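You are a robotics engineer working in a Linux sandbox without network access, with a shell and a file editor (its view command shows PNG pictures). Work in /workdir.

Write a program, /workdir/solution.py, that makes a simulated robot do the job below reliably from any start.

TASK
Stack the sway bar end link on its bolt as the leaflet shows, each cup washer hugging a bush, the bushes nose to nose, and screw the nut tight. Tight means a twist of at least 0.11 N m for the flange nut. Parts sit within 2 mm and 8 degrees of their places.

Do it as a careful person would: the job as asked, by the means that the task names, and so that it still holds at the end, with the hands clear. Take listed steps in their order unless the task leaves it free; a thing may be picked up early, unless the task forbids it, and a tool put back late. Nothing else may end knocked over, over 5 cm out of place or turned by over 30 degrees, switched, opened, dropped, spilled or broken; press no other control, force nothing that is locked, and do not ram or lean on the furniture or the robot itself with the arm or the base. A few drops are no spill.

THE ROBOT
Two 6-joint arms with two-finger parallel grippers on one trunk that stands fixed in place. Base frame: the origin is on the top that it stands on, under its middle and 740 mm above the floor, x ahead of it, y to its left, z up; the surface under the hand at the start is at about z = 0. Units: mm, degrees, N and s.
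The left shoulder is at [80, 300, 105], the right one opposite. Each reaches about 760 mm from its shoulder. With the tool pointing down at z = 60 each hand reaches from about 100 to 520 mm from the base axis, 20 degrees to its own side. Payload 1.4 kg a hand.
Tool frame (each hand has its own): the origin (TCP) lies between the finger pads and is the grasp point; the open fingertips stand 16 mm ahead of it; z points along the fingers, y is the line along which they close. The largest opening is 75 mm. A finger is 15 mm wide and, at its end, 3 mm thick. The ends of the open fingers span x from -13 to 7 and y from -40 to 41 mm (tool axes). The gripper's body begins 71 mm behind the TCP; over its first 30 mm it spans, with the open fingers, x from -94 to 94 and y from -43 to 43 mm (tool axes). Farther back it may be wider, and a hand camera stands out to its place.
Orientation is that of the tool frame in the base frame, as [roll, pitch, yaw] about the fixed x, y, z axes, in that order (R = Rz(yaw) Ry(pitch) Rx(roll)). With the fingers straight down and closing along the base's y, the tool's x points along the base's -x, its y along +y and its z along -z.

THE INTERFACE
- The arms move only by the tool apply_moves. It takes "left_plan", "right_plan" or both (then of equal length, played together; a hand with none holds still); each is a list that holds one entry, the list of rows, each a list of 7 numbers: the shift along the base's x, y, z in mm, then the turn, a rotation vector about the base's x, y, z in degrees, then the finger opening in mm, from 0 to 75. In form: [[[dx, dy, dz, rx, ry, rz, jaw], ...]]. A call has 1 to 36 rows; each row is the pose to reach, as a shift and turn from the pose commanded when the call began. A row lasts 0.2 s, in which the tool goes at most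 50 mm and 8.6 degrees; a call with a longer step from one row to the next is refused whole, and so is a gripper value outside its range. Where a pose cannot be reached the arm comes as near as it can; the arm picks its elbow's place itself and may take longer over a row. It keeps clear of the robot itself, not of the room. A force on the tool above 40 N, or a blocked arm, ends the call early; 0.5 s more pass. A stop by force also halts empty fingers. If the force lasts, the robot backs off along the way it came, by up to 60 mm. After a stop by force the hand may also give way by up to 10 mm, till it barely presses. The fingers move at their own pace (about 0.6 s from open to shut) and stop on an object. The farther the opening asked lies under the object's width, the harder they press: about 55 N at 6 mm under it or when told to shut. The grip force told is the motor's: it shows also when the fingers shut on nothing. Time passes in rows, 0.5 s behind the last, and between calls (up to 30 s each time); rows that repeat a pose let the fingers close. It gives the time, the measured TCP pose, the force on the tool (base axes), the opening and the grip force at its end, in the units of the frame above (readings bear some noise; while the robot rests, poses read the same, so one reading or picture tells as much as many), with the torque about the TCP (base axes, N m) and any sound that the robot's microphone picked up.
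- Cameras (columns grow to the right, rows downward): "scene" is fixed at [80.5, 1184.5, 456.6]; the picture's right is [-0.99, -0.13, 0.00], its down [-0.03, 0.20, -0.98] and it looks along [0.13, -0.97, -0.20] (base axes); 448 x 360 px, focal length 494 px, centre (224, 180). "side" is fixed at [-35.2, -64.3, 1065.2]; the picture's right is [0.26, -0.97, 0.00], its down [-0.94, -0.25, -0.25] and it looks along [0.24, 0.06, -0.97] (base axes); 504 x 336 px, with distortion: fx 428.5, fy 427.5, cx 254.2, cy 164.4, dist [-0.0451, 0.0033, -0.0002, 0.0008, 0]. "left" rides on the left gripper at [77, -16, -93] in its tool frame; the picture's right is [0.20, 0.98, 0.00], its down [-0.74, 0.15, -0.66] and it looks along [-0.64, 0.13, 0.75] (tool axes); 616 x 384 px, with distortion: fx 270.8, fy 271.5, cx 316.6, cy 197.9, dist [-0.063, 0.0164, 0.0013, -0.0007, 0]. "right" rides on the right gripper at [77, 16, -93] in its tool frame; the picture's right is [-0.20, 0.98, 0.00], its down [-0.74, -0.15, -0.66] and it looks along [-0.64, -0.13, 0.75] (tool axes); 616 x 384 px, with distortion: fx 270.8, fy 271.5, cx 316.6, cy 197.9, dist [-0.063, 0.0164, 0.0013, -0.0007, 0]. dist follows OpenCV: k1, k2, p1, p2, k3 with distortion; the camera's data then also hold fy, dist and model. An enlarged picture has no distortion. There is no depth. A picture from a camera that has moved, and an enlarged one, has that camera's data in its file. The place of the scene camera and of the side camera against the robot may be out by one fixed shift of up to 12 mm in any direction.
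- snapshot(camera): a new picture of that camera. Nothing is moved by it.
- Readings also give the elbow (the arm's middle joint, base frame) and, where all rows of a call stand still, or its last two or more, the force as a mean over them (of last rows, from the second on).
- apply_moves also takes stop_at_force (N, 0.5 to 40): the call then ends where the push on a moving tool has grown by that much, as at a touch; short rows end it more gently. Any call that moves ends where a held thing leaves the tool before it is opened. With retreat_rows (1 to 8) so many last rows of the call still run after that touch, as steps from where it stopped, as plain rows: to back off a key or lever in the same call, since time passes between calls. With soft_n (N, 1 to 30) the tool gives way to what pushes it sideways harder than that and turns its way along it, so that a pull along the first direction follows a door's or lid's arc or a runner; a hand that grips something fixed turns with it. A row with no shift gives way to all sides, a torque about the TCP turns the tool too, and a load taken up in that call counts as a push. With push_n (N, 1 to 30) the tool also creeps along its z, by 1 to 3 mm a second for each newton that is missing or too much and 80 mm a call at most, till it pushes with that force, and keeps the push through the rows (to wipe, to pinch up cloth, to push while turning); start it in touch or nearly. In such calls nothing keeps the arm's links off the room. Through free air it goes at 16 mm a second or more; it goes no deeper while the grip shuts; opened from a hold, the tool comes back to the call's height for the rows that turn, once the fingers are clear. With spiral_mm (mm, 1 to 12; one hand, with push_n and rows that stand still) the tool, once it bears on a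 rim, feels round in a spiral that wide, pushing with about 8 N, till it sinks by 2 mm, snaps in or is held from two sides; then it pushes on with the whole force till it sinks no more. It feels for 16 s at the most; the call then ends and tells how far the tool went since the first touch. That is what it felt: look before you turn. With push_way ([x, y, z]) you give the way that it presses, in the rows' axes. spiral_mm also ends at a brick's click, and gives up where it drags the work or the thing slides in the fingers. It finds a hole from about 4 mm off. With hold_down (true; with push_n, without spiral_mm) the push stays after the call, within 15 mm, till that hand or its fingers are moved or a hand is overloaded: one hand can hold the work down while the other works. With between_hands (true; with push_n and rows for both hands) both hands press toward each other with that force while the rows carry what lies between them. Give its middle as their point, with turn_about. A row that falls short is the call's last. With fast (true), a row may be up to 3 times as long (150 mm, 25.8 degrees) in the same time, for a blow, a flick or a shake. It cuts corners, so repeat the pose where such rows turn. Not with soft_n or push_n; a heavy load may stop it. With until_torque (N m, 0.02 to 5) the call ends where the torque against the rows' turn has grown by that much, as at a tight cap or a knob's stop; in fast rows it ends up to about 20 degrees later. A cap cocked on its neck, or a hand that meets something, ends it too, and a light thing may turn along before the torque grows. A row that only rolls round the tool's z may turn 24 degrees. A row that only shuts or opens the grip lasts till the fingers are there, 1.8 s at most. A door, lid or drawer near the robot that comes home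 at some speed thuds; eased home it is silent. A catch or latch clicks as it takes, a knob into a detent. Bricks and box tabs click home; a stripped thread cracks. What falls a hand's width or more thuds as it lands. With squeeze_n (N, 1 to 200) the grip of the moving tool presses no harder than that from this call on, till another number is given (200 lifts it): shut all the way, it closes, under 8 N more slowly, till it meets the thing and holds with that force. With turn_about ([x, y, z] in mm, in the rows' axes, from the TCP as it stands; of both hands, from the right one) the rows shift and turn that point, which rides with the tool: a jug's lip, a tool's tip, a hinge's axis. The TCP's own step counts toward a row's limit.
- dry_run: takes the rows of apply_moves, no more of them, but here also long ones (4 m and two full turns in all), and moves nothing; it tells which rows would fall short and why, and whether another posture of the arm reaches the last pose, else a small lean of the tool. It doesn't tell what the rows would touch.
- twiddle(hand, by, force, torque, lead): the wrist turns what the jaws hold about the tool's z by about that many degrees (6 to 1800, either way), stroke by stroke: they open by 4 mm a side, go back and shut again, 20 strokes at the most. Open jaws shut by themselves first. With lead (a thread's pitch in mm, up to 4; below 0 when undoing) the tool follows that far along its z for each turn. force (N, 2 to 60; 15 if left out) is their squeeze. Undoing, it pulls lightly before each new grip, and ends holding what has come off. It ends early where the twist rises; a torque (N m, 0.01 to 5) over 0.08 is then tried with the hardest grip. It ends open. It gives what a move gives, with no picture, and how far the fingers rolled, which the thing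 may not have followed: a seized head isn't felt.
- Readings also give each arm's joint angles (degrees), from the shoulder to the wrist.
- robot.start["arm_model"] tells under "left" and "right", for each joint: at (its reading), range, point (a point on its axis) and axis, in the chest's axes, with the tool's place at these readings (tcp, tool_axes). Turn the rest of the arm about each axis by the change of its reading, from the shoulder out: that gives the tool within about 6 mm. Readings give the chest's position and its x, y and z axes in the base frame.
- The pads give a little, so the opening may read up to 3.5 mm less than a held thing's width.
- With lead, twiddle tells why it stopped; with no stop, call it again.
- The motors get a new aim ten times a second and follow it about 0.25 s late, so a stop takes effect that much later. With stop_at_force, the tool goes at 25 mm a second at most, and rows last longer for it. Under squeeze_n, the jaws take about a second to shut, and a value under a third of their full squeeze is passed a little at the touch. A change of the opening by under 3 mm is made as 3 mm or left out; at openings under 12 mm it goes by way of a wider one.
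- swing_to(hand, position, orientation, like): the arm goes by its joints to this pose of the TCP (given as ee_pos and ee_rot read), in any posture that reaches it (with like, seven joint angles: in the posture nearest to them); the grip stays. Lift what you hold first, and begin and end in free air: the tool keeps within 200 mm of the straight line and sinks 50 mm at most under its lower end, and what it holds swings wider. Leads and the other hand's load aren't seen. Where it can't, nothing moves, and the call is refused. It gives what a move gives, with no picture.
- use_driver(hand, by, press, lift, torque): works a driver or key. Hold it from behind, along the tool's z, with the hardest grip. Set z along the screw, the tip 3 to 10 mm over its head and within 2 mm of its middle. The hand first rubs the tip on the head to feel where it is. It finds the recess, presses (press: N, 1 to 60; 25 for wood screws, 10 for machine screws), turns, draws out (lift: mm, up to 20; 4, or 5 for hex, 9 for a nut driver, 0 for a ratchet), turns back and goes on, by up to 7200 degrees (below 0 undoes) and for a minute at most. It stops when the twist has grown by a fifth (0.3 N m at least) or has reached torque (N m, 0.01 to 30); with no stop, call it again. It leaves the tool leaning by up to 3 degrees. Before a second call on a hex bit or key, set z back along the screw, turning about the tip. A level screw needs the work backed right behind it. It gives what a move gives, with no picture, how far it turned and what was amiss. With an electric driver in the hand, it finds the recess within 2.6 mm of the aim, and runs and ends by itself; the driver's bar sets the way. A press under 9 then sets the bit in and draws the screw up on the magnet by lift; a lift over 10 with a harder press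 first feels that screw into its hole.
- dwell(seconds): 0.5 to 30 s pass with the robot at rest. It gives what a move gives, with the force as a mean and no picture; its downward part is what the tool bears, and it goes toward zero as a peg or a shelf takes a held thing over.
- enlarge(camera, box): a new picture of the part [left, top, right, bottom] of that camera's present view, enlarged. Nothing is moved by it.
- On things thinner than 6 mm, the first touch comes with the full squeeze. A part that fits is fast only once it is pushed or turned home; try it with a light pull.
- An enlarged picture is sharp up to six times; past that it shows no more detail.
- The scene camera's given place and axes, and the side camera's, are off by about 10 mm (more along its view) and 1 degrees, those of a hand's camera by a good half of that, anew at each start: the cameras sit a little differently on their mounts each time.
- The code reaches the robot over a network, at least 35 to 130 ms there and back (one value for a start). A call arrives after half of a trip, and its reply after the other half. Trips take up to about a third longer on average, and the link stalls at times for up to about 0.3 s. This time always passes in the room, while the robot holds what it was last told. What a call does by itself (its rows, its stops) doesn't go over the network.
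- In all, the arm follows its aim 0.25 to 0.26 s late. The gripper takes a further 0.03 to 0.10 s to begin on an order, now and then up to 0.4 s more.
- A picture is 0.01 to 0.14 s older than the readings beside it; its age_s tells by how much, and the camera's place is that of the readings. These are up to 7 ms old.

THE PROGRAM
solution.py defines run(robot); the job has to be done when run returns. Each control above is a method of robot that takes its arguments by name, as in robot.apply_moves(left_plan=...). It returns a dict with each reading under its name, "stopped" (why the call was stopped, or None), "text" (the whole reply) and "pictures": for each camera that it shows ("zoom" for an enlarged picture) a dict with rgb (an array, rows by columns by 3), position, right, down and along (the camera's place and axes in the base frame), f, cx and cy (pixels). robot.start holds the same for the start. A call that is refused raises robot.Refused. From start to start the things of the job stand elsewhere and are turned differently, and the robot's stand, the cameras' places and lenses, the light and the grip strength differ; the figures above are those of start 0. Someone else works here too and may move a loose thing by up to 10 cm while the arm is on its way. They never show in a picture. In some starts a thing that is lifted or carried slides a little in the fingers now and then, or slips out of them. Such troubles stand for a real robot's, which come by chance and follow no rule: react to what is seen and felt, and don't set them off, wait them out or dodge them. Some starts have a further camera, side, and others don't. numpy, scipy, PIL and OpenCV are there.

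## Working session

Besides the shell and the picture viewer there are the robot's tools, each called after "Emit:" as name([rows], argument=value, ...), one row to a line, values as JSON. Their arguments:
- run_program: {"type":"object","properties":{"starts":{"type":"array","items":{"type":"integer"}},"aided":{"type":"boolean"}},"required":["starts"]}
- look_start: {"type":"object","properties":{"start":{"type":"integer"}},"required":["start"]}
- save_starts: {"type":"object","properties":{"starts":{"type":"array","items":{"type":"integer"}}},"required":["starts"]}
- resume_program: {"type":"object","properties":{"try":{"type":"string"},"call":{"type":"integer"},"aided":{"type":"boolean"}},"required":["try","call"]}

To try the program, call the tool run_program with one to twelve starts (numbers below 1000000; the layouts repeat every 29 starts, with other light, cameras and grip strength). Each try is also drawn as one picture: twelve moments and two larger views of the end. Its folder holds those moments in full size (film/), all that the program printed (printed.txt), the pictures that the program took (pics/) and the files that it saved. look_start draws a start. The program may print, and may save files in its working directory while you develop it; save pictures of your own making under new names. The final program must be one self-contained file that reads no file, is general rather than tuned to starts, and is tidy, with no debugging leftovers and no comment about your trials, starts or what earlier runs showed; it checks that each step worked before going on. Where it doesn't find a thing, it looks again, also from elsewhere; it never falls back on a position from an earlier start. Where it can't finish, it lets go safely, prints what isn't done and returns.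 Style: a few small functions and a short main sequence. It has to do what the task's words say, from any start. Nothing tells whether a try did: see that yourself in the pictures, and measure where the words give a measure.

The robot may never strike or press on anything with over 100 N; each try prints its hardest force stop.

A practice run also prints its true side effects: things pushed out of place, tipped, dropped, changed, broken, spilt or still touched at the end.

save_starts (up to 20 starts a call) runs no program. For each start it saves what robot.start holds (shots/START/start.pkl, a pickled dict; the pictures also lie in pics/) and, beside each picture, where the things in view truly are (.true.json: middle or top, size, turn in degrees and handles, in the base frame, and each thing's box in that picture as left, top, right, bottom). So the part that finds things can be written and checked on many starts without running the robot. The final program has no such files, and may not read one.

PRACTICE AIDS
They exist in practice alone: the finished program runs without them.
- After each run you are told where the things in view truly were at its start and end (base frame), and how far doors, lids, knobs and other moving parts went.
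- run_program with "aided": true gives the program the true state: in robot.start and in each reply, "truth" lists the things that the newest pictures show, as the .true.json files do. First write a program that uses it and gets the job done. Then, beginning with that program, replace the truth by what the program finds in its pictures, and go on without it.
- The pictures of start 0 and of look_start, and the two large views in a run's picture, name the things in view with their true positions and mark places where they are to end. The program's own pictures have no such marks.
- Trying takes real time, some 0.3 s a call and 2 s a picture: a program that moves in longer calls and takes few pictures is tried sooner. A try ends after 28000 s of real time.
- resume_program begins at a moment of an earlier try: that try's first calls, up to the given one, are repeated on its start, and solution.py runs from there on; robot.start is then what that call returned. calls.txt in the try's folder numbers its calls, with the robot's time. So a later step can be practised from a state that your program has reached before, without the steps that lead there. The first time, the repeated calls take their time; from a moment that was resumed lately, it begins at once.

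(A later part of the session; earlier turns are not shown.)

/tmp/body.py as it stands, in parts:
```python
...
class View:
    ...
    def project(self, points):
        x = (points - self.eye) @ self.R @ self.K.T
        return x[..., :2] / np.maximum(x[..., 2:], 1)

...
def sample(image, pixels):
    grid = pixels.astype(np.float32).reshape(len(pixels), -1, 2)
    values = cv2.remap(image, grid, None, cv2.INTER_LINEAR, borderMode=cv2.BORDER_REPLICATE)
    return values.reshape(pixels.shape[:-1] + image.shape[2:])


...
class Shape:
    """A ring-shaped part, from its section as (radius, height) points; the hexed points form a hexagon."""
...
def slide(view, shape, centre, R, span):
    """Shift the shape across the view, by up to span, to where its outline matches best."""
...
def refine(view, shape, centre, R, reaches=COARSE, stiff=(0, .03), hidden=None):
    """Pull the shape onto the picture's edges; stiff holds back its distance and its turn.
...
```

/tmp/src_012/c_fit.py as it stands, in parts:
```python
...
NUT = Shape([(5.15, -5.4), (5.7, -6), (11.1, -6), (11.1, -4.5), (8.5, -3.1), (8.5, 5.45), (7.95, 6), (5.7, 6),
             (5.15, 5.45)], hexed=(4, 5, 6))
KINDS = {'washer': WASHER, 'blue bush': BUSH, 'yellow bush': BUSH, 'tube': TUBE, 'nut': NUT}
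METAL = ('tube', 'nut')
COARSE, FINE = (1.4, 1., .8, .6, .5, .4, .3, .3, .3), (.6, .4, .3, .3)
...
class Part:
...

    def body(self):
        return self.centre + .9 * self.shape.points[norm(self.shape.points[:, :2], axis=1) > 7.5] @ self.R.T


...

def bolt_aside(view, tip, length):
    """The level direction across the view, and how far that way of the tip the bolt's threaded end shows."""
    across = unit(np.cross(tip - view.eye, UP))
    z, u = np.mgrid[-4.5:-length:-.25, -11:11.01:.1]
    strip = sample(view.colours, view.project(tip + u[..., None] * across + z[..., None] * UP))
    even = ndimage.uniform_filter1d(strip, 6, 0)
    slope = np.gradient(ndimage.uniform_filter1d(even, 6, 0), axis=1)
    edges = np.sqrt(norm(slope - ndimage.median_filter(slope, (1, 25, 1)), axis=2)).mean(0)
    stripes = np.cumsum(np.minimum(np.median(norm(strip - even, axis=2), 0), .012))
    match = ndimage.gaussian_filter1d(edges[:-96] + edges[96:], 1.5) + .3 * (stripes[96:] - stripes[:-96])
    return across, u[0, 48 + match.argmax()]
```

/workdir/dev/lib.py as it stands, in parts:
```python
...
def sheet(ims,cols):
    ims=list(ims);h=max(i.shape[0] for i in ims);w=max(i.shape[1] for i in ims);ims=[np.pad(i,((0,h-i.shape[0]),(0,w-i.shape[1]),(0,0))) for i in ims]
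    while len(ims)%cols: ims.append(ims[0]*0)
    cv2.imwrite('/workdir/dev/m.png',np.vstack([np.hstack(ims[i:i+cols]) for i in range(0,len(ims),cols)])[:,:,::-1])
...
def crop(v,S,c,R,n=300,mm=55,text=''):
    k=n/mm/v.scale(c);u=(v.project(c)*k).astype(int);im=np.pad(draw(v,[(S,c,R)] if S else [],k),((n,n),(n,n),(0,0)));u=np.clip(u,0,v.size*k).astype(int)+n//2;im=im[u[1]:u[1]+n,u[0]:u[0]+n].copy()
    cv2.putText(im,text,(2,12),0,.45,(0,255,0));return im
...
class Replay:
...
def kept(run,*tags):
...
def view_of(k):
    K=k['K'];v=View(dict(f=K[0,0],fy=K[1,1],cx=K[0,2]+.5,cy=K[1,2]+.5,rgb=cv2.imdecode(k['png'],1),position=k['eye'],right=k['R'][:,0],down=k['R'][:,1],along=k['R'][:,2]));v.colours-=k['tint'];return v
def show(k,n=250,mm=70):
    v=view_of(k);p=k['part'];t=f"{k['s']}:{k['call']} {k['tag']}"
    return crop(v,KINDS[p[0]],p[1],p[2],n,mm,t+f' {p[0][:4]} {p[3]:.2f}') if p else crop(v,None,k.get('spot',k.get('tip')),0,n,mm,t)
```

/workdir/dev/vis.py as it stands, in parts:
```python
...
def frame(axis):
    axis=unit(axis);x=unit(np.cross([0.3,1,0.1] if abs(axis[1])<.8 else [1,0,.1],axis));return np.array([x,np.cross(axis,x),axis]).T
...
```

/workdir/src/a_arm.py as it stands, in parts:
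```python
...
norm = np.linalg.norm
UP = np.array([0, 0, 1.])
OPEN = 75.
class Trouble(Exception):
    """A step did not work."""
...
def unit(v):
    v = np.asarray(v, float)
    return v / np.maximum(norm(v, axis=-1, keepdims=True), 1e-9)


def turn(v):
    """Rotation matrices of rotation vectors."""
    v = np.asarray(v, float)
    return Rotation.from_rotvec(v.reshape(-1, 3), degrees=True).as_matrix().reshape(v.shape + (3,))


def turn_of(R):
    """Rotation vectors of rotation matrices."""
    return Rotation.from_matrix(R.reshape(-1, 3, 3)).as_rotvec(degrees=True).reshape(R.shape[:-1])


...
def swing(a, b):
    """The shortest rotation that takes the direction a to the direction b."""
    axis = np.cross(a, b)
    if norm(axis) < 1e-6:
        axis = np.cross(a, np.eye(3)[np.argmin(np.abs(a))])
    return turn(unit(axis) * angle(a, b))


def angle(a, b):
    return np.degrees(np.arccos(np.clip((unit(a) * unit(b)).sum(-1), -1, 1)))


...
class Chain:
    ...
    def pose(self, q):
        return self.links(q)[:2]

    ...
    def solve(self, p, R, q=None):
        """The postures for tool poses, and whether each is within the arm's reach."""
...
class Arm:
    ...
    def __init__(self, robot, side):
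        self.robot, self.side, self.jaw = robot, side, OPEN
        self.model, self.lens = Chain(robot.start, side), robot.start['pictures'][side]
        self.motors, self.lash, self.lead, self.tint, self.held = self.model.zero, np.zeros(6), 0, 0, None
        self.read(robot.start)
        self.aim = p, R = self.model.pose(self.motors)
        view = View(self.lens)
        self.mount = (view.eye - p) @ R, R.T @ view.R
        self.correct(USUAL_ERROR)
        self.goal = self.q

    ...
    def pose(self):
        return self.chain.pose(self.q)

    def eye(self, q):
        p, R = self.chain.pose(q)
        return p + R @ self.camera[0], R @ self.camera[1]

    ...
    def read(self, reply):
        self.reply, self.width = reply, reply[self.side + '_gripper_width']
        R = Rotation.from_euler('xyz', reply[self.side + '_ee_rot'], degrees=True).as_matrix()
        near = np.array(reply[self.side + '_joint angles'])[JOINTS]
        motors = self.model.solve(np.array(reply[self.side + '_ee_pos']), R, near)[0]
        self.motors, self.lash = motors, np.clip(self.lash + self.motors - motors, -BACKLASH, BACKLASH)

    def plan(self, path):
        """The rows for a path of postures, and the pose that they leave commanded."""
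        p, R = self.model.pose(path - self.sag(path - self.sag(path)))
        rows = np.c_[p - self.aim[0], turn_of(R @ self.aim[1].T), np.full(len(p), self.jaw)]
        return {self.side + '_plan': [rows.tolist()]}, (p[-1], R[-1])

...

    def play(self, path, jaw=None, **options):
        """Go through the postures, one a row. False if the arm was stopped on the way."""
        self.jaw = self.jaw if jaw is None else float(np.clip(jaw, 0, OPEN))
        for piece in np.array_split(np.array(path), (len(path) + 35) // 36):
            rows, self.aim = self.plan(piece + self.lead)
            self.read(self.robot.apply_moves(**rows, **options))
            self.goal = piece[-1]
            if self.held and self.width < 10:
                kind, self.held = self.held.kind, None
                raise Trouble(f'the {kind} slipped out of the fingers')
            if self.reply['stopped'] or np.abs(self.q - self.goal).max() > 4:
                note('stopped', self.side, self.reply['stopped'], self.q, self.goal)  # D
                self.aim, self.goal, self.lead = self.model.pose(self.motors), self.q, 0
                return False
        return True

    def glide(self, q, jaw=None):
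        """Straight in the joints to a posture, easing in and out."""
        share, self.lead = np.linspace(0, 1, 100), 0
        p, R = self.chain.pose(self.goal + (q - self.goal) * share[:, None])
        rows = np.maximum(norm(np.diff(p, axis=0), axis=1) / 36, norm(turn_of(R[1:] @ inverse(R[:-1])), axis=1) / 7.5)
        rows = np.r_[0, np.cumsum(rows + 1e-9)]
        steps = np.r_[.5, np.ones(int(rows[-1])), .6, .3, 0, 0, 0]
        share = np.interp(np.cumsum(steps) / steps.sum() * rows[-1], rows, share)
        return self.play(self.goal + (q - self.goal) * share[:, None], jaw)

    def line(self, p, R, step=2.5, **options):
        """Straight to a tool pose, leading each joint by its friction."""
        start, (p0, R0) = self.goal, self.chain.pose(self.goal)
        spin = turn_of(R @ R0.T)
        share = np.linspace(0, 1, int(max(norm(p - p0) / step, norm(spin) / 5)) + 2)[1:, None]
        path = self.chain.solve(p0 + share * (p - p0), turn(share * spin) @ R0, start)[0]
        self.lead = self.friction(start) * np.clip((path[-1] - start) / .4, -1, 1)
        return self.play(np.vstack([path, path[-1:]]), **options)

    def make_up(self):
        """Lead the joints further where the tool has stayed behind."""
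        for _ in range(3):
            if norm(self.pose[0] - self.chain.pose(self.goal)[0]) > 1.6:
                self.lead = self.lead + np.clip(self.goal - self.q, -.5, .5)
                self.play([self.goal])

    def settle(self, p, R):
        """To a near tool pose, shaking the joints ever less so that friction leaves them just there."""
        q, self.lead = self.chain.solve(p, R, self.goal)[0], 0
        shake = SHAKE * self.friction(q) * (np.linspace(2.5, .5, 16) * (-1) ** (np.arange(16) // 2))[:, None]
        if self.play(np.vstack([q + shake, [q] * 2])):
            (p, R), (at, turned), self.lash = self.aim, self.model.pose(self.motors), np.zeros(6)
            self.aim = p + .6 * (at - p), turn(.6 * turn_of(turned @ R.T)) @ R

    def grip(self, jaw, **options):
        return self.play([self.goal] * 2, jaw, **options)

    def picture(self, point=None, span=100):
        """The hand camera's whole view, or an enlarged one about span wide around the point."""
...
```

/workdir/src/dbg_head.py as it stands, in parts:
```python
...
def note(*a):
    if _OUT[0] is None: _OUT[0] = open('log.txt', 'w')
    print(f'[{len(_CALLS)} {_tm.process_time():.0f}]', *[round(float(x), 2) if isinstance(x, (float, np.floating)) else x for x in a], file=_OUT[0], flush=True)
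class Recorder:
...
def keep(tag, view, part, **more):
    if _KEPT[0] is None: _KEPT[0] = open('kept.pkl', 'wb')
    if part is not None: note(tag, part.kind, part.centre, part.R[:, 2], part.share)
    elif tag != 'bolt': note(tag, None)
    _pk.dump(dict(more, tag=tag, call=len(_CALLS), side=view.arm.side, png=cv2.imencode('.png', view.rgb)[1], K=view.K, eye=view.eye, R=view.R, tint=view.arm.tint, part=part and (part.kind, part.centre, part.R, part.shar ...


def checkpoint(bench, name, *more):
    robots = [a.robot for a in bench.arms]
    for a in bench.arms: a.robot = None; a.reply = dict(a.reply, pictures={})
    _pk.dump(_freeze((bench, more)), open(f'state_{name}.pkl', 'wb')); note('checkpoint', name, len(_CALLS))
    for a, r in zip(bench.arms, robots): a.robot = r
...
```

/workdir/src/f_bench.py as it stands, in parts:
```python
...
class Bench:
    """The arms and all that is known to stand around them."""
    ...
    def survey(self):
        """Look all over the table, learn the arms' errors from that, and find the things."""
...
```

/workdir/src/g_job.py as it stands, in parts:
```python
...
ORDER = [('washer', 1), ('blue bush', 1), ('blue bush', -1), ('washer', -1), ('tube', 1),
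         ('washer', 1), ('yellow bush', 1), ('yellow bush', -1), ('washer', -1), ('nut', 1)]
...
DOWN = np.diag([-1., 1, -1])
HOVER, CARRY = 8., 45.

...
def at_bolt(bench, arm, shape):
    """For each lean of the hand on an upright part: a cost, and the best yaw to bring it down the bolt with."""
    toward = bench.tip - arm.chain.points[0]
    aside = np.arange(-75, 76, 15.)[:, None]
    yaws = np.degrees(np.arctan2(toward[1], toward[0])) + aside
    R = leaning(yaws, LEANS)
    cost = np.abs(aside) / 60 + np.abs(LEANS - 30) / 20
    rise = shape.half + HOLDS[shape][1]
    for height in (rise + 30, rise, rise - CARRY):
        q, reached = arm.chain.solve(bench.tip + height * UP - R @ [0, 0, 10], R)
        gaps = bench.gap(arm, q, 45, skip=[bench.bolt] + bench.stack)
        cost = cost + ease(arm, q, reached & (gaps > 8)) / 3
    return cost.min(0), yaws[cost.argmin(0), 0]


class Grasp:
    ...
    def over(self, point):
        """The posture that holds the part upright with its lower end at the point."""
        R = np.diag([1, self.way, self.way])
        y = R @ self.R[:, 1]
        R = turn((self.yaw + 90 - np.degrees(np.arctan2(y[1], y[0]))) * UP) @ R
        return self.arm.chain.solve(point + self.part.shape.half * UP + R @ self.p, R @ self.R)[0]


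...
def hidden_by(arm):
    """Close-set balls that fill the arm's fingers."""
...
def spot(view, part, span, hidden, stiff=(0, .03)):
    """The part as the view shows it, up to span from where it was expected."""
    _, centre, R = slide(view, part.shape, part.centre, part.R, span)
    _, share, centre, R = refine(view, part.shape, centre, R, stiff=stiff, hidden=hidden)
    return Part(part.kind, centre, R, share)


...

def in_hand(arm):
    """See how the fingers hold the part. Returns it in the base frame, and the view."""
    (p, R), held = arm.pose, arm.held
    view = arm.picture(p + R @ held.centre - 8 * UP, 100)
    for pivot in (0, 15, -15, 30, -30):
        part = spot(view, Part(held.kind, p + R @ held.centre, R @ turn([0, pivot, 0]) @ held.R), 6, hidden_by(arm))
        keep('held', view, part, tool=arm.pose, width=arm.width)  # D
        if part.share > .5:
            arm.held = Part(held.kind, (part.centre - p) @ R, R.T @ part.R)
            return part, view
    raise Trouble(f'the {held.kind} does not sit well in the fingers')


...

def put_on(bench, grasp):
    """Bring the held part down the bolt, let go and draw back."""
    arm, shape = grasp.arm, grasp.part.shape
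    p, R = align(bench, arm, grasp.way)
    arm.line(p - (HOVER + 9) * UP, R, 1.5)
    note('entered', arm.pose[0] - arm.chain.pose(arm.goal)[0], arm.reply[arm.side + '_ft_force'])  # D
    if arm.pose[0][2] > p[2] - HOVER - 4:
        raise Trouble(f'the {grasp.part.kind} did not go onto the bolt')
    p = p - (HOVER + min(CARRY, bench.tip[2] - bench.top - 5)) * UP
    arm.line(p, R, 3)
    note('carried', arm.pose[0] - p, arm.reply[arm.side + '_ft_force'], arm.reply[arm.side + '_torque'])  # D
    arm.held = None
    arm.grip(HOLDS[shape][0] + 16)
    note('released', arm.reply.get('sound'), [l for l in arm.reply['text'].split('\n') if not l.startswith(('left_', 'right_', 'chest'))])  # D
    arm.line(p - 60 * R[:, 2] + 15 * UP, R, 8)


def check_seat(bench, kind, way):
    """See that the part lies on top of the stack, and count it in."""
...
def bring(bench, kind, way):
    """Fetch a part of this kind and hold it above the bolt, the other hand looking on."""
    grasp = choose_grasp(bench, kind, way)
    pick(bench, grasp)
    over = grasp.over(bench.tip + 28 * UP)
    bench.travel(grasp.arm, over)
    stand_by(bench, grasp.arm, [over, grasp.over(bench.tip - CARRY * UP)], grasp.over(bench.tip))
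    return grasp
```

```bash
cd /workdir/dev; cat > lag2.py <<'E'
from lib import *
for d in sys.argv[1:]:
    R=Replay('/workdir/runs/'+d);arms={s:Arm(R,s) for s in ('left','right')};cmd={s:a.aim for s,a in arms.items()};print(d)
    for i,(n,k,r) in enumerate(R.calls):
        if n!='apply_moves': continue
        for s,a in arms.items():
            if s+'_plan' not in k: continue
            P=np.array(k[s+'_plan'][0]);p,Rm=cmd[s];ps,Rs=p+P[:,:3],turn(P[:,3:6])@Rm;cmd[s]=ps[-1],Rs[-1]
            q0=a.motors;a.read(r);qc=a.model.solve(ps[-1],Rs[-1],a.motors)[0]
            if r['stopped'] or np.abs(qc-a.motors).max()>4: cmd[s]=a.model.pose(a.motors);print('stop');continue
            if len(P)==18 and norm(P[-1,:3])<30 and i>100: print(i,s[0],a.motors.round(),'err',a.motors-qc,a.model.pose(a.motors)[0]-ps[-1])
E
python lag2.py 013_start3 013_start10 | head -75
```

```text
013_start3
110 r [48.  1. 85. 61. 88. -3.] err [-0.1   0.03  0.26 -0.04 -0.2  -0.19] [-0.15 -0.49 -1.63]
113 r [48.  1. 85. 61. 88. -3.] err [-0.07  0.04  0.16 -0.07 -0.16 -0.02] [-0.05 -0.05 -1.07]
131 r [ 38.  13. 112.  23.  91.   2.] err [ 0.16 -0.03  0.16 -0.17  0.17  0.09] [-0.59  0.42 -0.44]
140 r [48.  2. 82. 63. 89. -2.] err [ 0.08 -0.13  0.52 -0.2   0.06  0.13] [-0.84 -0.31 -1.92]
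143 r [48.  3. 82. 63. 89. -3.] err [-0.08  0.22  0.27 -0.12 -0.    0.04] [ 0.54 -0.13 -2.69]
146 r [48.  3. 82. 63. 89. -3.] err [-0.   -0.07  0.49 -0.11 -0.05  0.07] [-0.75 -0.57 -2.25]
149 r [48.  3. 81. 63. 89. -3.] err [-0.18  0.21  0.23 -0.17 -0.09  0.06] [ 0.98 -0.15 -2.29]
152 r [48.  3. 82. 63. 89. -3.] err [ 0.03  0.02  0.34 -0.07  0.08 -0.06] [-0.25 -0.43 -1.94]
169 r [ -7. -16. 135.  52.  60. -78.] err [-0.13 -0.03  0.18 -0.2  -0.21 -0.05] [ 0.02  0.12 -0.48]
178 r [48.  3. 82. 63. 89. -4.] err [-0.11  0.29  0.16 -0.01 -0.06 -0.18] [ 0.65 -0.27 -2.61]
181 r [48.  2. 83. 63. 89. -4.] err [-0.04  0.1   0.38 -0.17  0.04 -0.1 ] [ 0.26 -0.37 -2.52]
184 r [48.  2. 82. 63. 89. -3.] err [ 0.08  0.08  0.07 -0.1   0.23 -0.09] [ 0.42  0.15 -0.73]
202 r [ 76.   8. 114.  26.  96.  11.] err [ 0.11  0.14  0.2  -0.19  0.12  0.04] [-0.51 -0.33 -1.74]
214 r [46.  1. 86. 60. 85. -4.] err [-0.05  0.11  0.37 -0.26  0.03 -0.01] [ 0.46 -0.08 -2.4 ]
217 r [47.  1. 85. 60. 85. -4.] err [ 0.16  0.35 -0.1   0.18  0.26  0.06] [-0.05  0.36 -1.87]
234 l [ 41.  13. 110.  23.  84.  -7.] err [ 0.02  0.23 -0.01  0.   -0.03 -0.09] [-0.21 -0.03 -1.5 ]
243 l [52. 12. 68. 64. 88. -1.] err [-0.03  0.36 -0.13  0.31  0.13  0.06] [ 0.42  0.41 -2.26]
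246 l [53. 10. 71. 63. 88. -1.] err [ 0.15 -0.02  0.17  0.1  -0.08  0.06] [-1.56 -0.14 -1.1 ]
249 l [51. 12. 69. 64. 87. -2.] err [-0.15  0.39  0.02  0.1  -0.02 -0.08] [ 1.15  0.28 -2.95]
252 l [51. 11. 70. 63. 87. -2.] err [-0.03  0.63  0.16  0.03  0.04 -0.06] [ 0.93 -0.59 -5.31]
255 l [51. 10. 70. 63. 87. -2.] err [-0.11  0.32 -0.1   0.73 -0.06 -0.08] [-0.6   1.8  -2.98]
258 l [51. 10. 72. 61. 87. -3.] err [-0.07  0.37  0.    0.02  0.03 -0.08] [ 1.03 -0.25 -2.53]
013_start10
144 l [ 52.   2. 118.  53. 118.  79.] err [ 0.11  0.19  0.09 -0.18  0.09 -0.07] [-0.13 -0.27 -1.19]
156 l [53. 11. 75. 60. 86. -0.] err [ 0.05 -0.05  0.14  0.01  0.24 -0.09] [ 0.02  0.62 -0.53]
159 l [53. 12. 75. 60. 86. -1.] err [ 0.03  0.32  0.12 -0.16  0.32 -0.11] [ 1.23 -0.27 -2.68]
162 l [52. 11. 75. 60. 85. -1.] err [-0.13 -0.    0.17 -0.05 -0.08 -0.08] [ 0.44  0.63 -0.85]
180 r [  25.  -10.  133.   61.   59. -102.] err [-0.09  0.09  0.2   0.15 -0.07 -0.36] [-1.32 -0.69 -0.97]
189 r [47.  3. 82. 63. 88. -1.] err [ 0.02  0.06  0.06 -0.11 -0.02 -0.06] [ 0.19  0.35 -0.54]
192 r [47.  2. 83. 63. 88. -1.] err [-0.06  0.03  0.2   0.05  0.23  0.03] [ 0.34 -1.18 -1.4 ]
195 r [48.  3. 82. 63. 88. -0.] err [ 0.01  0.22 -0.13  0.15 -0.1   0.01] [-0.16  0.41 -0.79]
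198 r [47.  2. 83. 63. 88. -1.] err [-0.04  0.01  0.23 -0.17 -0.01 -0.05] [ 0.25 -0.09 -1.09]
201 r [48.  2. 83. 63. 88. -1.] err [ 0.12 -0.03  0.5  -0.21  0.21 -0.18] [-0.34 -0.36 -2.36]
218 r [-26. -19. 136.  50.  67. -62.] err [-0.1   0.25 -0.12  0.1  -0.18 -0.32] [ 0.24 -0.07 -0.21]
229 r [48.  8. 75. 71. 88. -1.] err [ 0.03 -0.04  0.59 -0.3  -0.08 -0.18] [-0.46 -0.1  -2.5 ]
232 r [48.  8. 75. 71. 89. -0.] err [ 0.02 -0.02  0.44 -0.18  0.17  0.17] [-0.13 -0.45 -1.99]
235 r [48.  8. 74. 71. 89. -0.] err [ 0.09  0.26 -0.03  0.31  0.15  0.14] [-0.63 -0.3  -1.78]
238 r [48.  8. 75. 71. 89. -0.] err [ 0.09 -0.15  0.69 -0.08  0.01  0.05] [-1.57 -0.9  -2.65]
241 r [48.  8. 74. 71. 89. -1.] err [ 0.01  0.21 -0.3  -0.24 -0.03 -0.09] [1.41 1.66 0.65]
244 r [48.  8. 74. 71. 89. -1.] err [ 0.09  0.16 -0.21  0.03 -0.04  0.01] [-0.03  1.    0.08]
259 l [ 16.  -4. 126.  42.  62. -62.] err [-0.01 -0.15  0.21 -0.19  0.12  0.06] [-0.15  0.43 -0.29]
270 l [55. 11. 75. 60. 90. -2.] err [ 0.09  0.24 -0.26  0.13  0.2   0.03] [ 0.31 -0.53 -0.32]
273 l [55. 11. 76. 60. 90. -2.] err [-0.03  0.05  0.13  0.12 -0.15 -0.06] [-0.54  0.47 -1.31]
291 r [39. 22. 95. 32. 86. -4.] err [ 0.01  0.24 -0.14  0.55 -0.14 -0.07] [-1.58 -0.69 -1.77]
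303 r [47.  5. 76. 67. 88. -1.] err [-0.11  0.03  0.23  0.03  0.07 -0.15] [ 0.39 -1.1  -1.53]
306 r [48.  5. 76. 67. 89. -0.] err [-0.02 -0.02  0.26  0.29  0.04  0.13] [-1.08 -1.42 -1.78]
309 r [48.  5. 75. 67. 89. -0.] err [-0.15  0.21 -0.29  0.22 -0.24 -0.21] [ 0.51 -0.11 -0.  ]
312 r [48.  5. 75. 67. 89. -0.] err [-0.04  0.17 -0.13  0.25  0.    0.04] [-0.02 -0.38 -0.66]
315 r [48.  5. 76. 67. 89. -0.] err [-0.07  0.3   0.12  0.25  0.05 -0.04] [ 0.09 -0.83 -2.87]
318 r [48.  5. 76. 67. 89. -0.] err [0.15 0.04 0.28 0.06 0.03 0.1 ] [-1.22  0.05 -1.97]
335 l [ 10. -11. 130.  54.  59. -81.] err [-0.01 -0.01  0.05  0.06  0.11 -0.03] [-0.35  0.43 -0.3 ]
346 l [54. 12. 74. 60. 88. -2.] err [ 0.03  0.24 -0.12 -0.16  0.03 -0.08] [ 0.77 -1.19 -0.63]
349 l [54. 12. 74. 61. 88. -2.] err [ 0.02  0.2  -0.29 -0.04  0.05 -0.11] [ 0.88 -0.99  0.39]
352 l [54. 12. 75. 61. 88. -2.] err [-0.09  0.21  0.24 -0.07  0.   -0.11] [ 0.64  0.35 -2.72]
355 l [54. 11. 74. 60. 88. -2.] err [-0.05  0.15  0.35 -0.13  0.07  0.04] [ 0.35  0.35 -2.91]
373 r [ 34.  18. 103.  36.  65. -46.] err [-0.   -0.11  0.1  -0.17 -0.14  0.03] [-0.05  0.47  0.52]
385 r [48.  3. 83. 63. 88. -1.] err [-0.12  0.16  0.28 -0.12 -0.15 -0.19] [ 0.39 -0.27 -2.37]
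388 r [48.  3. 82. 63. 89. -0.] err [ 0.11  0.15  0.11 -0.13  0.18 -0.05] [ 0.28  0.49 -1.28]
391 r [48.  2. 83. 63. 88. -0.] err [-0.09  0.1   0.27  0.01 -0.08 -0.03] [-0.1  -0.6  -2.18]
394 r [48.  2. 83. 63. 89. -0.] err [ 0.08 -0.01  0.22  0.18 -0.19 -0.11] [-1.59 -0.31 -1.46]
397 r [48.  3. 83. 63. 88. -0.] err [-0.03  0.19  0.12 -0.03 -0.04 -0.15] [ 0.28  0.02 -1.81]
400 r [48.  2. 83. 63. 88. -0.] err [ 0.08  0.03  0.43 -0.1  -0.2  -0.1 ] [-1.19  0.17 -2.5 ]
```

```bash
cd /workdir/dev; cat > t_bolt.py <<'E'
from lib import *
K=kept('012_*','bolt')
TR={3:[301.8,-28.8,188],10:[296.8,-29.7,188]}
for k in kept('013_*','held','beside'):
    if k['part'][1][2]<222 and k['s'] in TR: k['tip']=np.array(TR[k['s']],float);K.append(k)
def cues(view, tip, length):
    across = unit(np.cross(tip - view.eye, UP))
    z, u = np.mgrid[-4.5:-length:-.25, -11:11.01:.1]
    strip = sample(view.colours, view.project(tip + u[..., None] * across + z[..., None] * UP))
    even = ndimage.uniform_filter1d(strip, 6, 0)
    slope = np.gradient(ndimage.uniform_filter1d(even, 6, 0), axis=1)
    edges = np.sqrt(norm(slope - ndimage.median_filter(slope, (1, 25, 1)), axis=2)).mean(0)
    stripes = np.abs(((strip - even)[..., 0] * np.exp(2j * np.pi * z / 1.5)).mean(0))
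    return u[0],edges,stripes
V=[view_of(k) for k in K];C={L:[cues(v,k['tip'],L) for k,v in zip(K,V)] for L in (26,12)}
def loc(c,w,cap,pw):
    u,edges,stripes=c;stripes=np.cumsum(np.minimum(stripes/cap,1))
    match = ndimage.gaussian_filter1d(edges[:-96]**pw + edges[96:]**pw, 1.5)/pw*.1**(1-pw) + w/96*(stripes[96:] - stripes[:-96])
    best=match.argmax();far=np.abs(np.arange(len(match))-best)>10
    return u[48 + best], match.max() - match[far].max()
ref=np.array([loc(c,.06,.01,.5)[0] for c in C[26]]);print(ref)
for L in (26,12):
 for pw in (1,.5,.2):
  for cap in (.005,.01,.02):
   for w in (.03,.06,.12):
    r=np.array([loc(c,w,cap,pw) for c in C[L]]);d=r[:,0]-ref
    print(L,pw,cap,w,'bad',[(K[i]['s'],K[i]['call'],float(round(d[i],1))) for i in np.flatnonzero(abs(d)>.35)][:5],(abs(d)>.35).sum(),np.sort(r[:,1])[:5]*100)
ims=[]
for k,v,r,c in sorted(zip(K,V,ref,C[26]),key=lambda t:loc(t[3],.06,.01,.5)[1])[:16]:
    tip=k['tip'];side=unit(np.cross(tip-v.eye,UP));z,u=np.mgrid[10:-32:-1/6,-15:15:1/6]
    im=sample(v.rgb,v.project(tip+u[...,None]*side+z[...,None]*UP)).copy()
    for e in(-4.8,4.8): im[::6,int((r+e+15)*6)]=(255,0,0)
    cv2.putText(im,f"{k['s']}:{k['call']}",(2,12),0,.45,(0,255,0));ims.append(im)
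sheet(ims,8)
E
python t_bolt.py | cut -c1-200
```

```text
[-3.2 -0.6  6.2 -1.1 -3.  -0.8 -1.9  1.7  0.9 -3.6 -1.9  0.5  1.9 -1.7  1.7 -1.5 -0.4 -2.9 -0.9 -2.6 -0.5 -0.8 -0.4 -0.6  2.1 -1.9  2.7 -1.4  2.4 -1.7  2.1 -1.9  1.7 -2.6  1.4 -2.3 -0.7  0.7 -3.3 -0.9
 -1.1 -1.8 -1.5  0.6  0.9  0.3  0.9 -0.2  0.9 -0.3 -0.5 -0.5 -0.4  0.2 -0.4 -0.8 -0.4 -1.4 -0.4 -0.2 -0.6 -1.3 -0.7 -0.9 -0.5 -0.1 -0.6 -0.6 -0.5 -0.2 -0.5  0.   0.   1.8 -1.1  1.7 -0.4  1.1 -0.7  0.3
  1.2 -0.1  0.5 -1.   0.5  0.  -0.1  0.1  0.   0.1  0.1  0.1 -0.2  0.2 -0.3  0.4 -1.3  0.4 -1.   0.4 -1.   0.5 -1.   0.5 -0.1  0.6 -0.2 -0.2 -0.5  0.3 -0.5  0.9 -0.8  0.1 -0.8  0.8 -0.8 -0.1 -0.9  0.1
  0.1  0.1  0.1  0.1 -0.2 -0.4 -0.2 -0.5 -0.5  0.8 -0.3  1.9 -0.9  0.8 -0.6  0.8 -0.4  0.8 -4.9  0.9]
26 1 0.005 0.03 bad [(1, 135, -9.5), (10, 151, 5.0), (10, 315, -0.8)] 3 [0.24 0.32 0.98 1.02 1.13]
26 1 0.005 0.06 bad [(1, 135, -9.5), (10, 315, -0.8)] 2 [0.01 0.39 0.51 0.81 1.2 ]
26 1 0.005 0.12 bad [(10, 315, -0.8)] 1 [0.16 0.4  0.68 0.89 0.89]
26 1 0.01 0.03 bad [(1, 135, -9.5), (10, 151, 5.0), (10, 315, -0.8)] 3 [0.28 0.35 1.07 1.08 1.11]
26 1 0.01 0.06 bad [(1, 135, -9.5), (10, 151, 5.0), (10, 315, -0.8)] 3 [0.19 0.47 0.5  0.57 0.91]
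26 1 0.01 0.12 bad [(10, 315, -0.8)] 1 [0.59 0.79 0.85 1.02 1.61]
26 1 0.02 0.03 bad [(1, 135, -9.5), (10, 151, 5.0), (10, 315, -0.8)] 3 [0.31 0.36 0.88 1.15 1.17]
26 1 0.02 0.06 bad [(1, 135, -9.5), (10, 151, 5.0), (10, 315, -0.8)] 3 [0.53 0.6  0.69 0.71 1.07]
26 1 0.02 0.12 bad [(10, 315, -0.8)] 1 [0.56 0.75 0.91 1.08 1.45]
26 0.5 0.005 0.03 bad [(1, 135, -9.5), (10, 151, 5.0)] 2 [0.11 0.62 0.99 1.   1.17]
26 0.5 0.005 0.06 bad [(1, 135, -9.5)] 1 [0.24 0.44 0.88 1.04 1.15]
26 0.5 0.005 0.12 bad [] 0 [0.24 0.67 1.27 1.44 1.75]
26 0.5 0.01 0.03 bad [(1, 135, -9.5), (10, 151, 5.0)] 2 [0.21 0.57 0.58 1.04 1.21]
26 0.5 0.01 0.06 bad [] 0 [0.36 0.61 0.69 1.13 1.23]
26 0.5 0.01 0.12 bad [(3, 249, -1.1)] 1 [0.09 0.86 1.62 1.88 2.35]
26 0.5 0.02 0.03 bad [(1, 135, -9.5), (10, 151, 5.0)] 2 [0.47 0.56 0.66 1.07 1.22]
26 0.5 0.02 0.06 bad [] 0 [0.16 0.32 0.42 1.26 1.29]
26 0.5 0.02 0.12 bad [(3, 249, -1.1)] 1 [0.17 1.13 1.44 1.94 2.01]
26 0.2 0.005 0.03 bad [(1, 135, -9.5)] 1 [0.12 0.5  0.55 1.27 1.58]
26 0.2 0.005 0.06 bad [(10, 318, 0.6), (3, 249, -1.1)] 2 [0.07 0.2  1.09 1.5  1.72]
26 0.2 0.005 0.12 bad [(10, 312, 0.9), (10, 318, 0.6), (3, 249, -1.1)] 3 [0.44 0.72 1.71 2.02 2.05]
26 0.2 0.01 0.03 bad [(1, 135, -9.5)] 1 [0.08 0.12 0.41 1.31 1.62]
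26 0.2 0.01 0.06 bad [(10, 318, 0.6), (3, 249, -1.1)] 2 [0.14 1.06 1.18 1.3  1.81]
26 0.2 0.01 0.12 bad [(10, 312, 0.9), (10, 318, 0.6), (3, 249, -1.1)] 3 [0.59 1.01 1.95 2.19 2.51]
26 0.2 0.02 0.03 bad [(1, 135, -9.5)] 1 [0.06 0.14 0.22 1.38 1.65]
26 0.2 0.02 0.06 bad [(3, 249, -1.1)] 1 [0.18 0.78 0.87 1.31 1.87]
26 0.2 0.02 0.12 bad [(10, 318, 0.6), (3, 249, -1.1)] 2 [0.67 1.18 2.05 2.33 2.57]
12 1 0.005 0.03 bad [(1, 135, -9.5), (10, 151, 5.0), (10, 187, -2.7), (22, 217, 5.2), (10, 195, 0.4)] 16 [0.01 0.03 0.17 0.54 0.55]
12 1 0.005 0.06 bad [(1, 135, -9.5), (10, 151, 5.0), (10, 187, -2.7), (22, 217, 5.2), (10, 195, 0.4)] 16 [0.29 0.34 0.72 0.8  0.86]
12 1 0.005 0.12 bad [(1, 135, -9.5), (10, 151, 0.5), (10, 187, 1.0), (22, 217, 5.2), (10, 195, 0.4)] 15 [0.06 0.08 0.51 0.67 0.68]
12 1 0.01 0.03 bad [(1, 135, -9.5), (10, 151, 5.0), (10, 187, -2.7), (22, 217, 5.2), (10, 195, 0.4)] 16 [0.06 0.11 0.18 0.37 0.5 ]
12 1 0.01 0.06 bad [(1, 135, -9.5), (10, 151, 5.0), (10, 187, -2.7), (22, 217, 5.2), (10, 195, 0.4)] 16 [0.12 0.27 0.68 0.73 0.8 ]
12 1 0.01 0.12 bad [(1, 135, -9.5), (10, 151, 0.5), (10, 187, 1.0), (10, 195, 0.4), (10, 198, -0.5)] 15 [0.2  0.43 0.51 0.88 0.98]
12 1 0.02 0.03 bad [(1, 135, -9.5), (10, 151, 5.0), (10, 187, -2.7), (22, 217, -4.3), (3, 107, 4.5)] 18 [0.12 0.16 0.17 0.23 0.51]
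12 1 0.02 0.06 bad [(1, 135, -9.5), (10, 151, 5.0), (10, 187, -2.7), (22, 217, -4.3), (10, 195, 0.4)] 16 [0.25 0.49 0.64 0.73 0.74]
12 1 0.02 0.12 bad [(1, 135, -9.5), (10, 151, 5.0), (10, 187, 1.0), (10, 195, 0.4), (10, 198, -0.6)] 13 [0.23 0.32 0.54 0.59 0.59]
12 0.5 0.005 0.03 bad [(1, 135, -9.5), (10, 151, 5.0), (10, 187, -2.7), (10, 198, -0.6), (10, 272, 0.8)] 11 [0.08 0.31 0.35 0.73 0.95]
12 0.5 0.005 0.06 bad [(1, 135, -9.5), (10, 151, 0.5), (10, 187, -2.7), (10, 198, -0.6), (10, 272, 0.8)] 11 [0.15 0.57 0.7  1.08 1.13]
12 0.5 0.005 0.12 bad [(1, 135, -9.5), (10, 151, 0.5), (10, 187, 1.0), (10, 198, -0.6), (10, 272, 0.8)] 9 [0.09 0.25 1.24 1.32 1.43]
12 0.5 0.01 0.03 bad [(1, 135, -9.5), (10, 151, 5.0), (10, 187, -2.7), (10, 198, -0.6), (10, 272, 0.8)] 11 [0.29 0.31 0.37 0.81 1.  ]
12 0.5 0.01 0.06 bad [(1, 135, -9.5), (10, 151, 0.5), (10, 187, -2.7), (10, 198, -0.6), (10, 272, 0.8)] 11 [0.08 0.56 0.91 1.13 1.29]
12 0.5 0.01 0.12 bad [(1, 135, -9.5), (10, 151, 0.5), (10, 187, 1.0), (10, 198, -0.6), (10, 272, 0.8)] 9 [0.39 0.43 1.19 1.34 1.39]
12 0.5 0.02 0.03 bad [(1, 135, -9.5), (10, 151, 5.0), (10, 187, -2.7), (10, 198, -0.6), (10, 272, 0.8)] 11 [0.06 0.2  0.64 0.78 0.8 ]
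12 0.5 0.02 0.06 bad [(1, 135, -9.5), (10, 151, 0.5), (10, 187, -2.7), (10, 198, -0.6), (10, 272, 0.8)] 11 [0.04 0.07 0.93 0.96 1.38]
12 0.5 0.02 0.12 bad [(10, 151, 0.5), (10, 187, 1.0), (10, 198, -0.6), (10, 272, 0.8), (10, 306, -0.9)] 9 [0.32 0.42 0.82 1.36 1.4 ]
12 0.2 0.005 0.03 bad [(1, 135, -9.5), (10, 151, 0.5), (10, 187, -2.7), (10, 198, -0.6), (10, 272, 0.8)] 10 [0.19 0.79 0.94 1.25 1.47]
12 0.2 0.005 0.06 bad [(1, 135, -9.5), (10, 151, 0.5), (10, 187, 1.0), (10, 198, -0.6), (10, 272, 0.8)] 10 [0.01 1.06 1.19 1.61 1.94]
12 0.2 0.005 0.12 bad [(1, 135, -9.5), (10, 151, 0.5), (10, 272, 0.8), (10, 315, -0.8), (10, 318, 0.6)] 7 [0.1  0.53 1.58 1.88 2.51]
12 0.2 0.01 0.03 bad [(1, 135, -9.5), (10, 151, 0.5), (10, 187, -2.7), (10, 198, -0.6), (10, 272, 0.8)] 10 [0.16 0.87 0.87 1.35 1.46]
12 0.2 0.01 0.06 bad [(1, 135, -9.5), (10, 151, 0.5), (10, 187, 1.0), (10, 198, -0.6), (10, 272, 0.8)] 10 [0.08 0.89 1.36 1.58 1.81]
12 0.2 0.01 0.12 bad [(1, 135, -9.5), (10, 151, 0.5), (10, 272, 0.8), (10, 315, -0.8), (10, 318, 0.6)] 7 [0.38 0.45 1.34 1.53 1.83]
12 0.2 0.02 0.03 bad [(1, 135, -9.5), (10, 151, 0.5), (10, 187, 6.9), (10, 198, -0.6), (10, 272, 0.8)] 10 [0.08 0.61 0.94 1.11 1.41]
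12 0.2 0.02 0.06 bad [(1, 135, -9.5), (10, 151, 0.5), (10, 187, 1.0), (10, 272, 0.8), (10, 275, -2.7)] 9 [0.09 0.95 1.05 1.29 1.48]
12 0.2 0.02 0.12 bad [(10, 151, 0.5), (10, 187, 1.0), (10, 272, 0.8), (10, 315, -0.8), (10, 318, 0.6)] 7 [0.34 0.57 1.44 1.63 1.67]
```

View /workdir/dev/m.png

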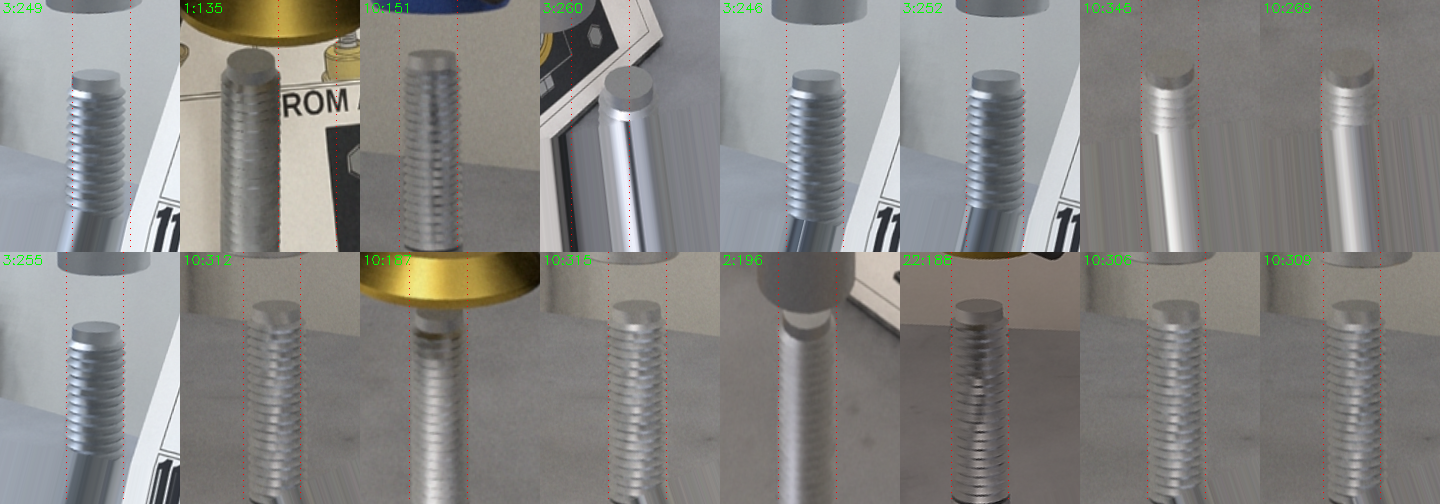

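```bash
cd /workdir/dev; cat > t_bolt2.py <<'E'
exec(open('t_bolt.py').read().split("ref=np.array")[0])
ref=np.array([loc(c,.12,.005,.5)[0] for c in C[26]]);ims=[]
for L,r in ((12,4.8),(12,4.6),(20,4.7),(7,4.7)):
  TIP=Shape([(.1,-L/2),(r,-L/2),(r,L/2-3),(4,L/2-2.2),(4,L/2),(.1,L/2)]);out=[]
  for k,v,rf in zip(K,V,ref):
    tip=k['tip'];side=unit(np.cross(tip-v.eye,UP))
    _,c,R=slide(v,TIP,tip-L/2*UP,np.eye(3),5)
    _,sh,c,R=refine(v,TIP,c,R,FINE,(50,50));out.append([(c-tip)@side-rf,sh,c[2]+L/2-188])
    if (L,r)==(12,4.8) and abs(out[-1][0])>.35: ims.append(crop(v,TIP,c,R,200,35,f"{k['s']}:{k['call']} {out[-1][0]:.1f}"))
  out=np.array(out);bad=np.flatnonzero(abs(out[:,0])>.35)
  print(L,r,len(K),np.median(abs(out[:,0])),np.percentile(out[:,1],[0,5,50]),np.percentile(out[:,2],[1,10,50,90,99]),[(K[i]['s'],K[i]['call'],float(round(out[i,0],1))) for i in bad])
sheet(ims[:16],8)
E
python t_bolt2.py | cut -c1-600
```

```text
12 4.8 149 0.08625160931620347 [0.28 0.36 0.57] [-3.   -2.46 -0.22  1.01  1.89] [(1, 135, -9.5), (10, 151, 0.5), (10, 306, -0.6), (10, 315, -0.6), (10, 321, 0.6), (3, 249, -0.9), (3, 260, 4.6)]
12 4.6 149 0.1369860367577057 [0.33 0.39 0.52] [-3.09 -2.56 -0.27  1.07  1.87] [(1, 135, -9.4), (1, 166, 0.5), (10, 151, 0.5), (22, 188, -0.4), (22, 217, 0.4), (10, 306, -0.4), (10, 309, 0.4), (10, 315, -0.5), (10, 318, 0.4), (10, 321, 0.4), (10, 349, -0.5), (10, 397, -0.4), (10, 403, -0.4), (3, 249, -0.9), (3, 260, 4.5)]
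20 4.7 149 0.07523553429917307 [0.3  0.38 0.52] [-3.17 -2.69 -0.27  1.07  1.92] [(1, 135, -9.4), (10, 151, 0.5), (22, 188, -0.4), (10, 306, -0.7), (10, 315, -0.7), (3, 249, -1.0), (3, 260, 4.5)]
7 4.7 149 0.12847174980159545 [0.14 0.32 0.51] [-3.15 -2.51 -0.23  1.16  4.69] [(1, 135, -1.4), (1, 136, 5.0), (1, 166, 0.7), (10, 105, 6.7), (10, 151, 0.4), (2, 113, 0.4), (22, 217, 0.5), (7, 110, 7.9), (10, 306, -0.4), (10, 309, 0.5), (10, 312, 0.4), (10, 318, 0.4), (10, 321, 0.5), (10, 354, -0.7), (10, 397, -0.4), (3, 113, -1.3), (3, 249, -0.9), (3, 260, 4.5)]
```

```bash
cd /workdir; python - <<'E'
def sub(f,a,b,n=1):
    s=open(f).read();assert s.count(a)>=1,(f,a);open(f,'w').write(s.replace(a,b,n))
def between(f,a,b,new):
    s=open(f).read();i=s.index(a);j=s.index(b,i) if b else len(s);open(f,'w').write(s[:i]+new+s[j:])
A,C,F,G=['src/'+x for x in ('a_arm.py','c_fit.py','f_bench.py','g_job.py')]
between(C,"def bolt_aside",None,'''def bolt_tip(view, tip):
    """The bolt's tip as the view shows it, at the distance at which it was expected."""
    _, centre, R = slide(view, BOLT_END, tip - BOLT_END.half * UP, np.eye(3), 6)
    return refine(view, BOLT_END, centre, R, FINE, (50, 50))[2] + BOLT_END.half * UP


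''')
sub(C,"KINDS = {","BOLT_END = Shape([(.1, -6), (4.8, -6), (4.8, 3), (4, 3.8), (4, 6), (.1, 6)])\nKINDS = {")
between(A,"    def line(self","    def make_up",'''    def follow(self, p, R, **options):
        """Through close-set tool poses, leading each joint by its friction."""
        path = [self.goal]
        for pose in zip(p, R):
            path.append(self.chain.solve(*pose, path[-1])[0])
        path = np.array(path + path[-1:])
        leads, friction = [self.lead], self.friction(self.goal)
        for step in np.diff(path, axis=0):
            leads.append(np.clip(leads[-1] + 3 * step, -friction, friction))
        return self.play(path[1:], leads=leads[1:], **options)

    def line(self, p, R, step=2.5, **options):
        p0, R0 = self.chain.pose(self.goal)
        spin = turn_of(R @ R0.T)
        share = np.linspace(0, 1, int(max(norm(p - p0) / step, norm(spin) / 5)) + 2)[1:, None]
        return self.follow(p0 + share * (p - p0), turn(share * spin) @ R0, **options)

''')
between(A,"    def play(self","    def glide",'''    def play(self, path, jaw=None, leads=0, **options):
        """Go through the postures, one a row, commanding them led by so much. False if the arm was stopped."""
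        self.jaw = self.jaw if jaw is None else float(np.clip(jaw, 0, OPEN))
        path, leads = np.broadcast_arrays(path, leads)
        for piece in np.array_split(np.arange(len(path)), (len(path) + 35) // 36):
            rows, self.aim = self.plan(path[piece] + leads[piece])
            self.read(self.robot.apply_moves(**rows, **options))
            self.goal, self.lead = path[piece[-1]], leads[piece[-1]]
            stopped = self.reply['stopped'] or 'approached as far' in self.reply['text']
            if stopped:
                note('stopped', self.side, self.reply['stopped'], self.q, self.goal)  # D
                self.aim, self.goal, self.lead = self.model.pose(self.motors), self.q, np.zeros(6)
            if self.held and self.width < 10:
                kind, self.held = self.held.kind, None
                raise Trouble(f'the {kind} slipped in the fingers')
            if stopped:
                return False
        return True

''')
sub(A,"share, self.lead = np.linspace(0, 1, 100), 0","share = np.linspace(0, 1, 100)")
sub(A,"self.model.zero, np.zeros(6), 0, 0, None","self.model.zero, np.zeros(6), np.zeros(6), 0, None")
sub(A,'''                self.lead = self.lead + np.clip(self.goal - self.q, -.5, .5)
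                self.play([self.goal])''','''                self.play([self.goal], leads=self.lead + np.clip(self.goal - self.q, -.5, .5))''')
sub(A,"q, self.lead = self.chain.solve(p, R, self.goal)[0], 0","q = self.chain.solve(p, R, self.goal)[0]")
sub(A,"p + .6 * (at - p), turn(.6 * turn_of","p + .35 * (at - p), turn(.35 * turn_of")
sub(A,"return self.play([self.goal] * 2, jaw, **options)","return self.play([self.goal] * 2, jaw, self.lead, **options)")
sub(G,"HOVER, CARRY = 8., 45.","HOVER, CARRY = 8., 62.")
between(G,"def in_hand","def put_on",'''def in_hand(arm, view):
    """See how the fingers hold the part. Returns it in the base frame."""
    (p, R), held = arm.pose, arm.held
    for pivot in (0, 15, -15, 30, -30):
        part = spot(view, Part(held.kind, p + R @ held.centre, R @ turn([0, pivot, 0]) @ held.R), 6, hidden_by(arm))
        keep('held', view, part, tool=arm.pose, width=arm.width)  # D
        if part.share > .5:
            arm.held = Part(held.kind, (part.centre - p) @ R, R.T @ part.R)
            return part
    raise Trouble(f'the {held.kind} does not sit well in the fingers')


def uprighted(arm, part, way, shift):
    """The tool's pose that turns the held part upright about its lower end, and shifts it."""
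    (p, R), tilt = arm.pose, swing(part.R[:, 2] * way, UP)
    return part.end(way) + shift + tilt @ (p - part.end(way)), tilt @ R


def align(bench, arm, way):
    """Hold the part upright just over the bolt, as both cameras see it. Returns the tool's pose there."""
    p, R = arm.pose
    part = in_hand(arm, arm.picture(p + R @ arm.held.centre, 100))
    p, R = uprighted(arm, part, way, bench.tip + HOVER * UP - part.end(way))
    arm.line(p, R, 6)
    for _ in range(4):
        arm.settle(p, R)
        middle, span = bench.tip + (part.shape.half + 1) * UP, 95 + 2 * part.shape.half
        views = [camera.picture(middle, span) for camera in (arm, arm.other)]
        part = in_hand(arm, views[0])
        beside = spot(views[1], part, 5, hidden_by(arm), (20, 20))
        keep('beside', views[1], beside, tip=bench.tip)  # D
        across = unit(np.cross([bench.tip - view.eye for view in views], UP))
        tips = np.array([bolt_tip(view, bench.tip) for view in views])
        off = np.linalg.solve(across[:, :2], ((tips - [part.end(way), beside.end(way)]) * across).sum(1))
        note('align', off, angle(part.R[:, 2] * way, UP), tips - bench.tip, beside.end(way) - tips[1], part.end(way) - bench.tip, arm.pose[0] - p)  # D
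        bench.tip[:2] += np.linalg.solve(across[:, :2], ((tips - bench.tip) * across).sum(1)) / 2
        p, R = uprighted(arm, part, way, np.r_[off, bench.tip[2] + HOVER - part.end(way)[2]])
        if norm(off) < 3 and angle(part.R[:, 2] * way, UP) < 2:
            for _ in range(5):
                if norm((arm.pose[0] - p)[:2]) > 1:
                    arm.settle(p, R)
            note('aligned', arm.pose[0] - p)  # D
            return p, R
    raise Trouble(f'the {part.kind} could not be lined up with the bolt')


''')
s=open(G).read().replace("tips - bench.tip, beside","(tips - bench.tip).ravel(), beside");open(G,'w').write(s)
sub(C,"    def body(self):",'''    def end(self, way):
        """The middle of the end that is the lower one if the axis, times way, points up."""
        return self.centre - way * self.shape.half * self.R[:, 2]

    def body(self):''')
sub(G,'''    aside = np.arange(-75, 76, 15.)[:, None]
''','''    aside = np.arange(-75, 76, 15.)[:, None] if shape is not NUT else np.array([[60.]])
''')
sub(G,"for height in (rise + 30, rise, rise - CARRY):","for height in (rise + 30, rise, rise - (CARRY if shape is not NUT else 13)):")
sub(G,"grasp.over(bench.tip - CARRY * UP)]","grasp.over(bench.tip - min(CARRY, bench.tip[2] - bench.top) * UP)]")
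E
cat > src/x_exp.py <<'E'
def run(robot):
    robot = Recorder(robot); bench = Bench(robot); bench.survey()
    try:
        for i, (kind, way) in enumerate(ORDER[:-1]):
            checkpoint(bench, i)
            grasp = bring(bench, kind, way)
            put_on(bench, grasp)
            check_seat(bench, kind, grasp.way)
        checkpoint(bench, 9)
        grasp = bring(bench, 'nut', 1)
        p, R = align(bench, grasp.arm, 1)
        checkpoint(bench, 10, grasp, p, R)
    except Trouble as e:
        note('TROUBLE', e); print(e)
E
sh build.sh
```

```text
(no output)
```

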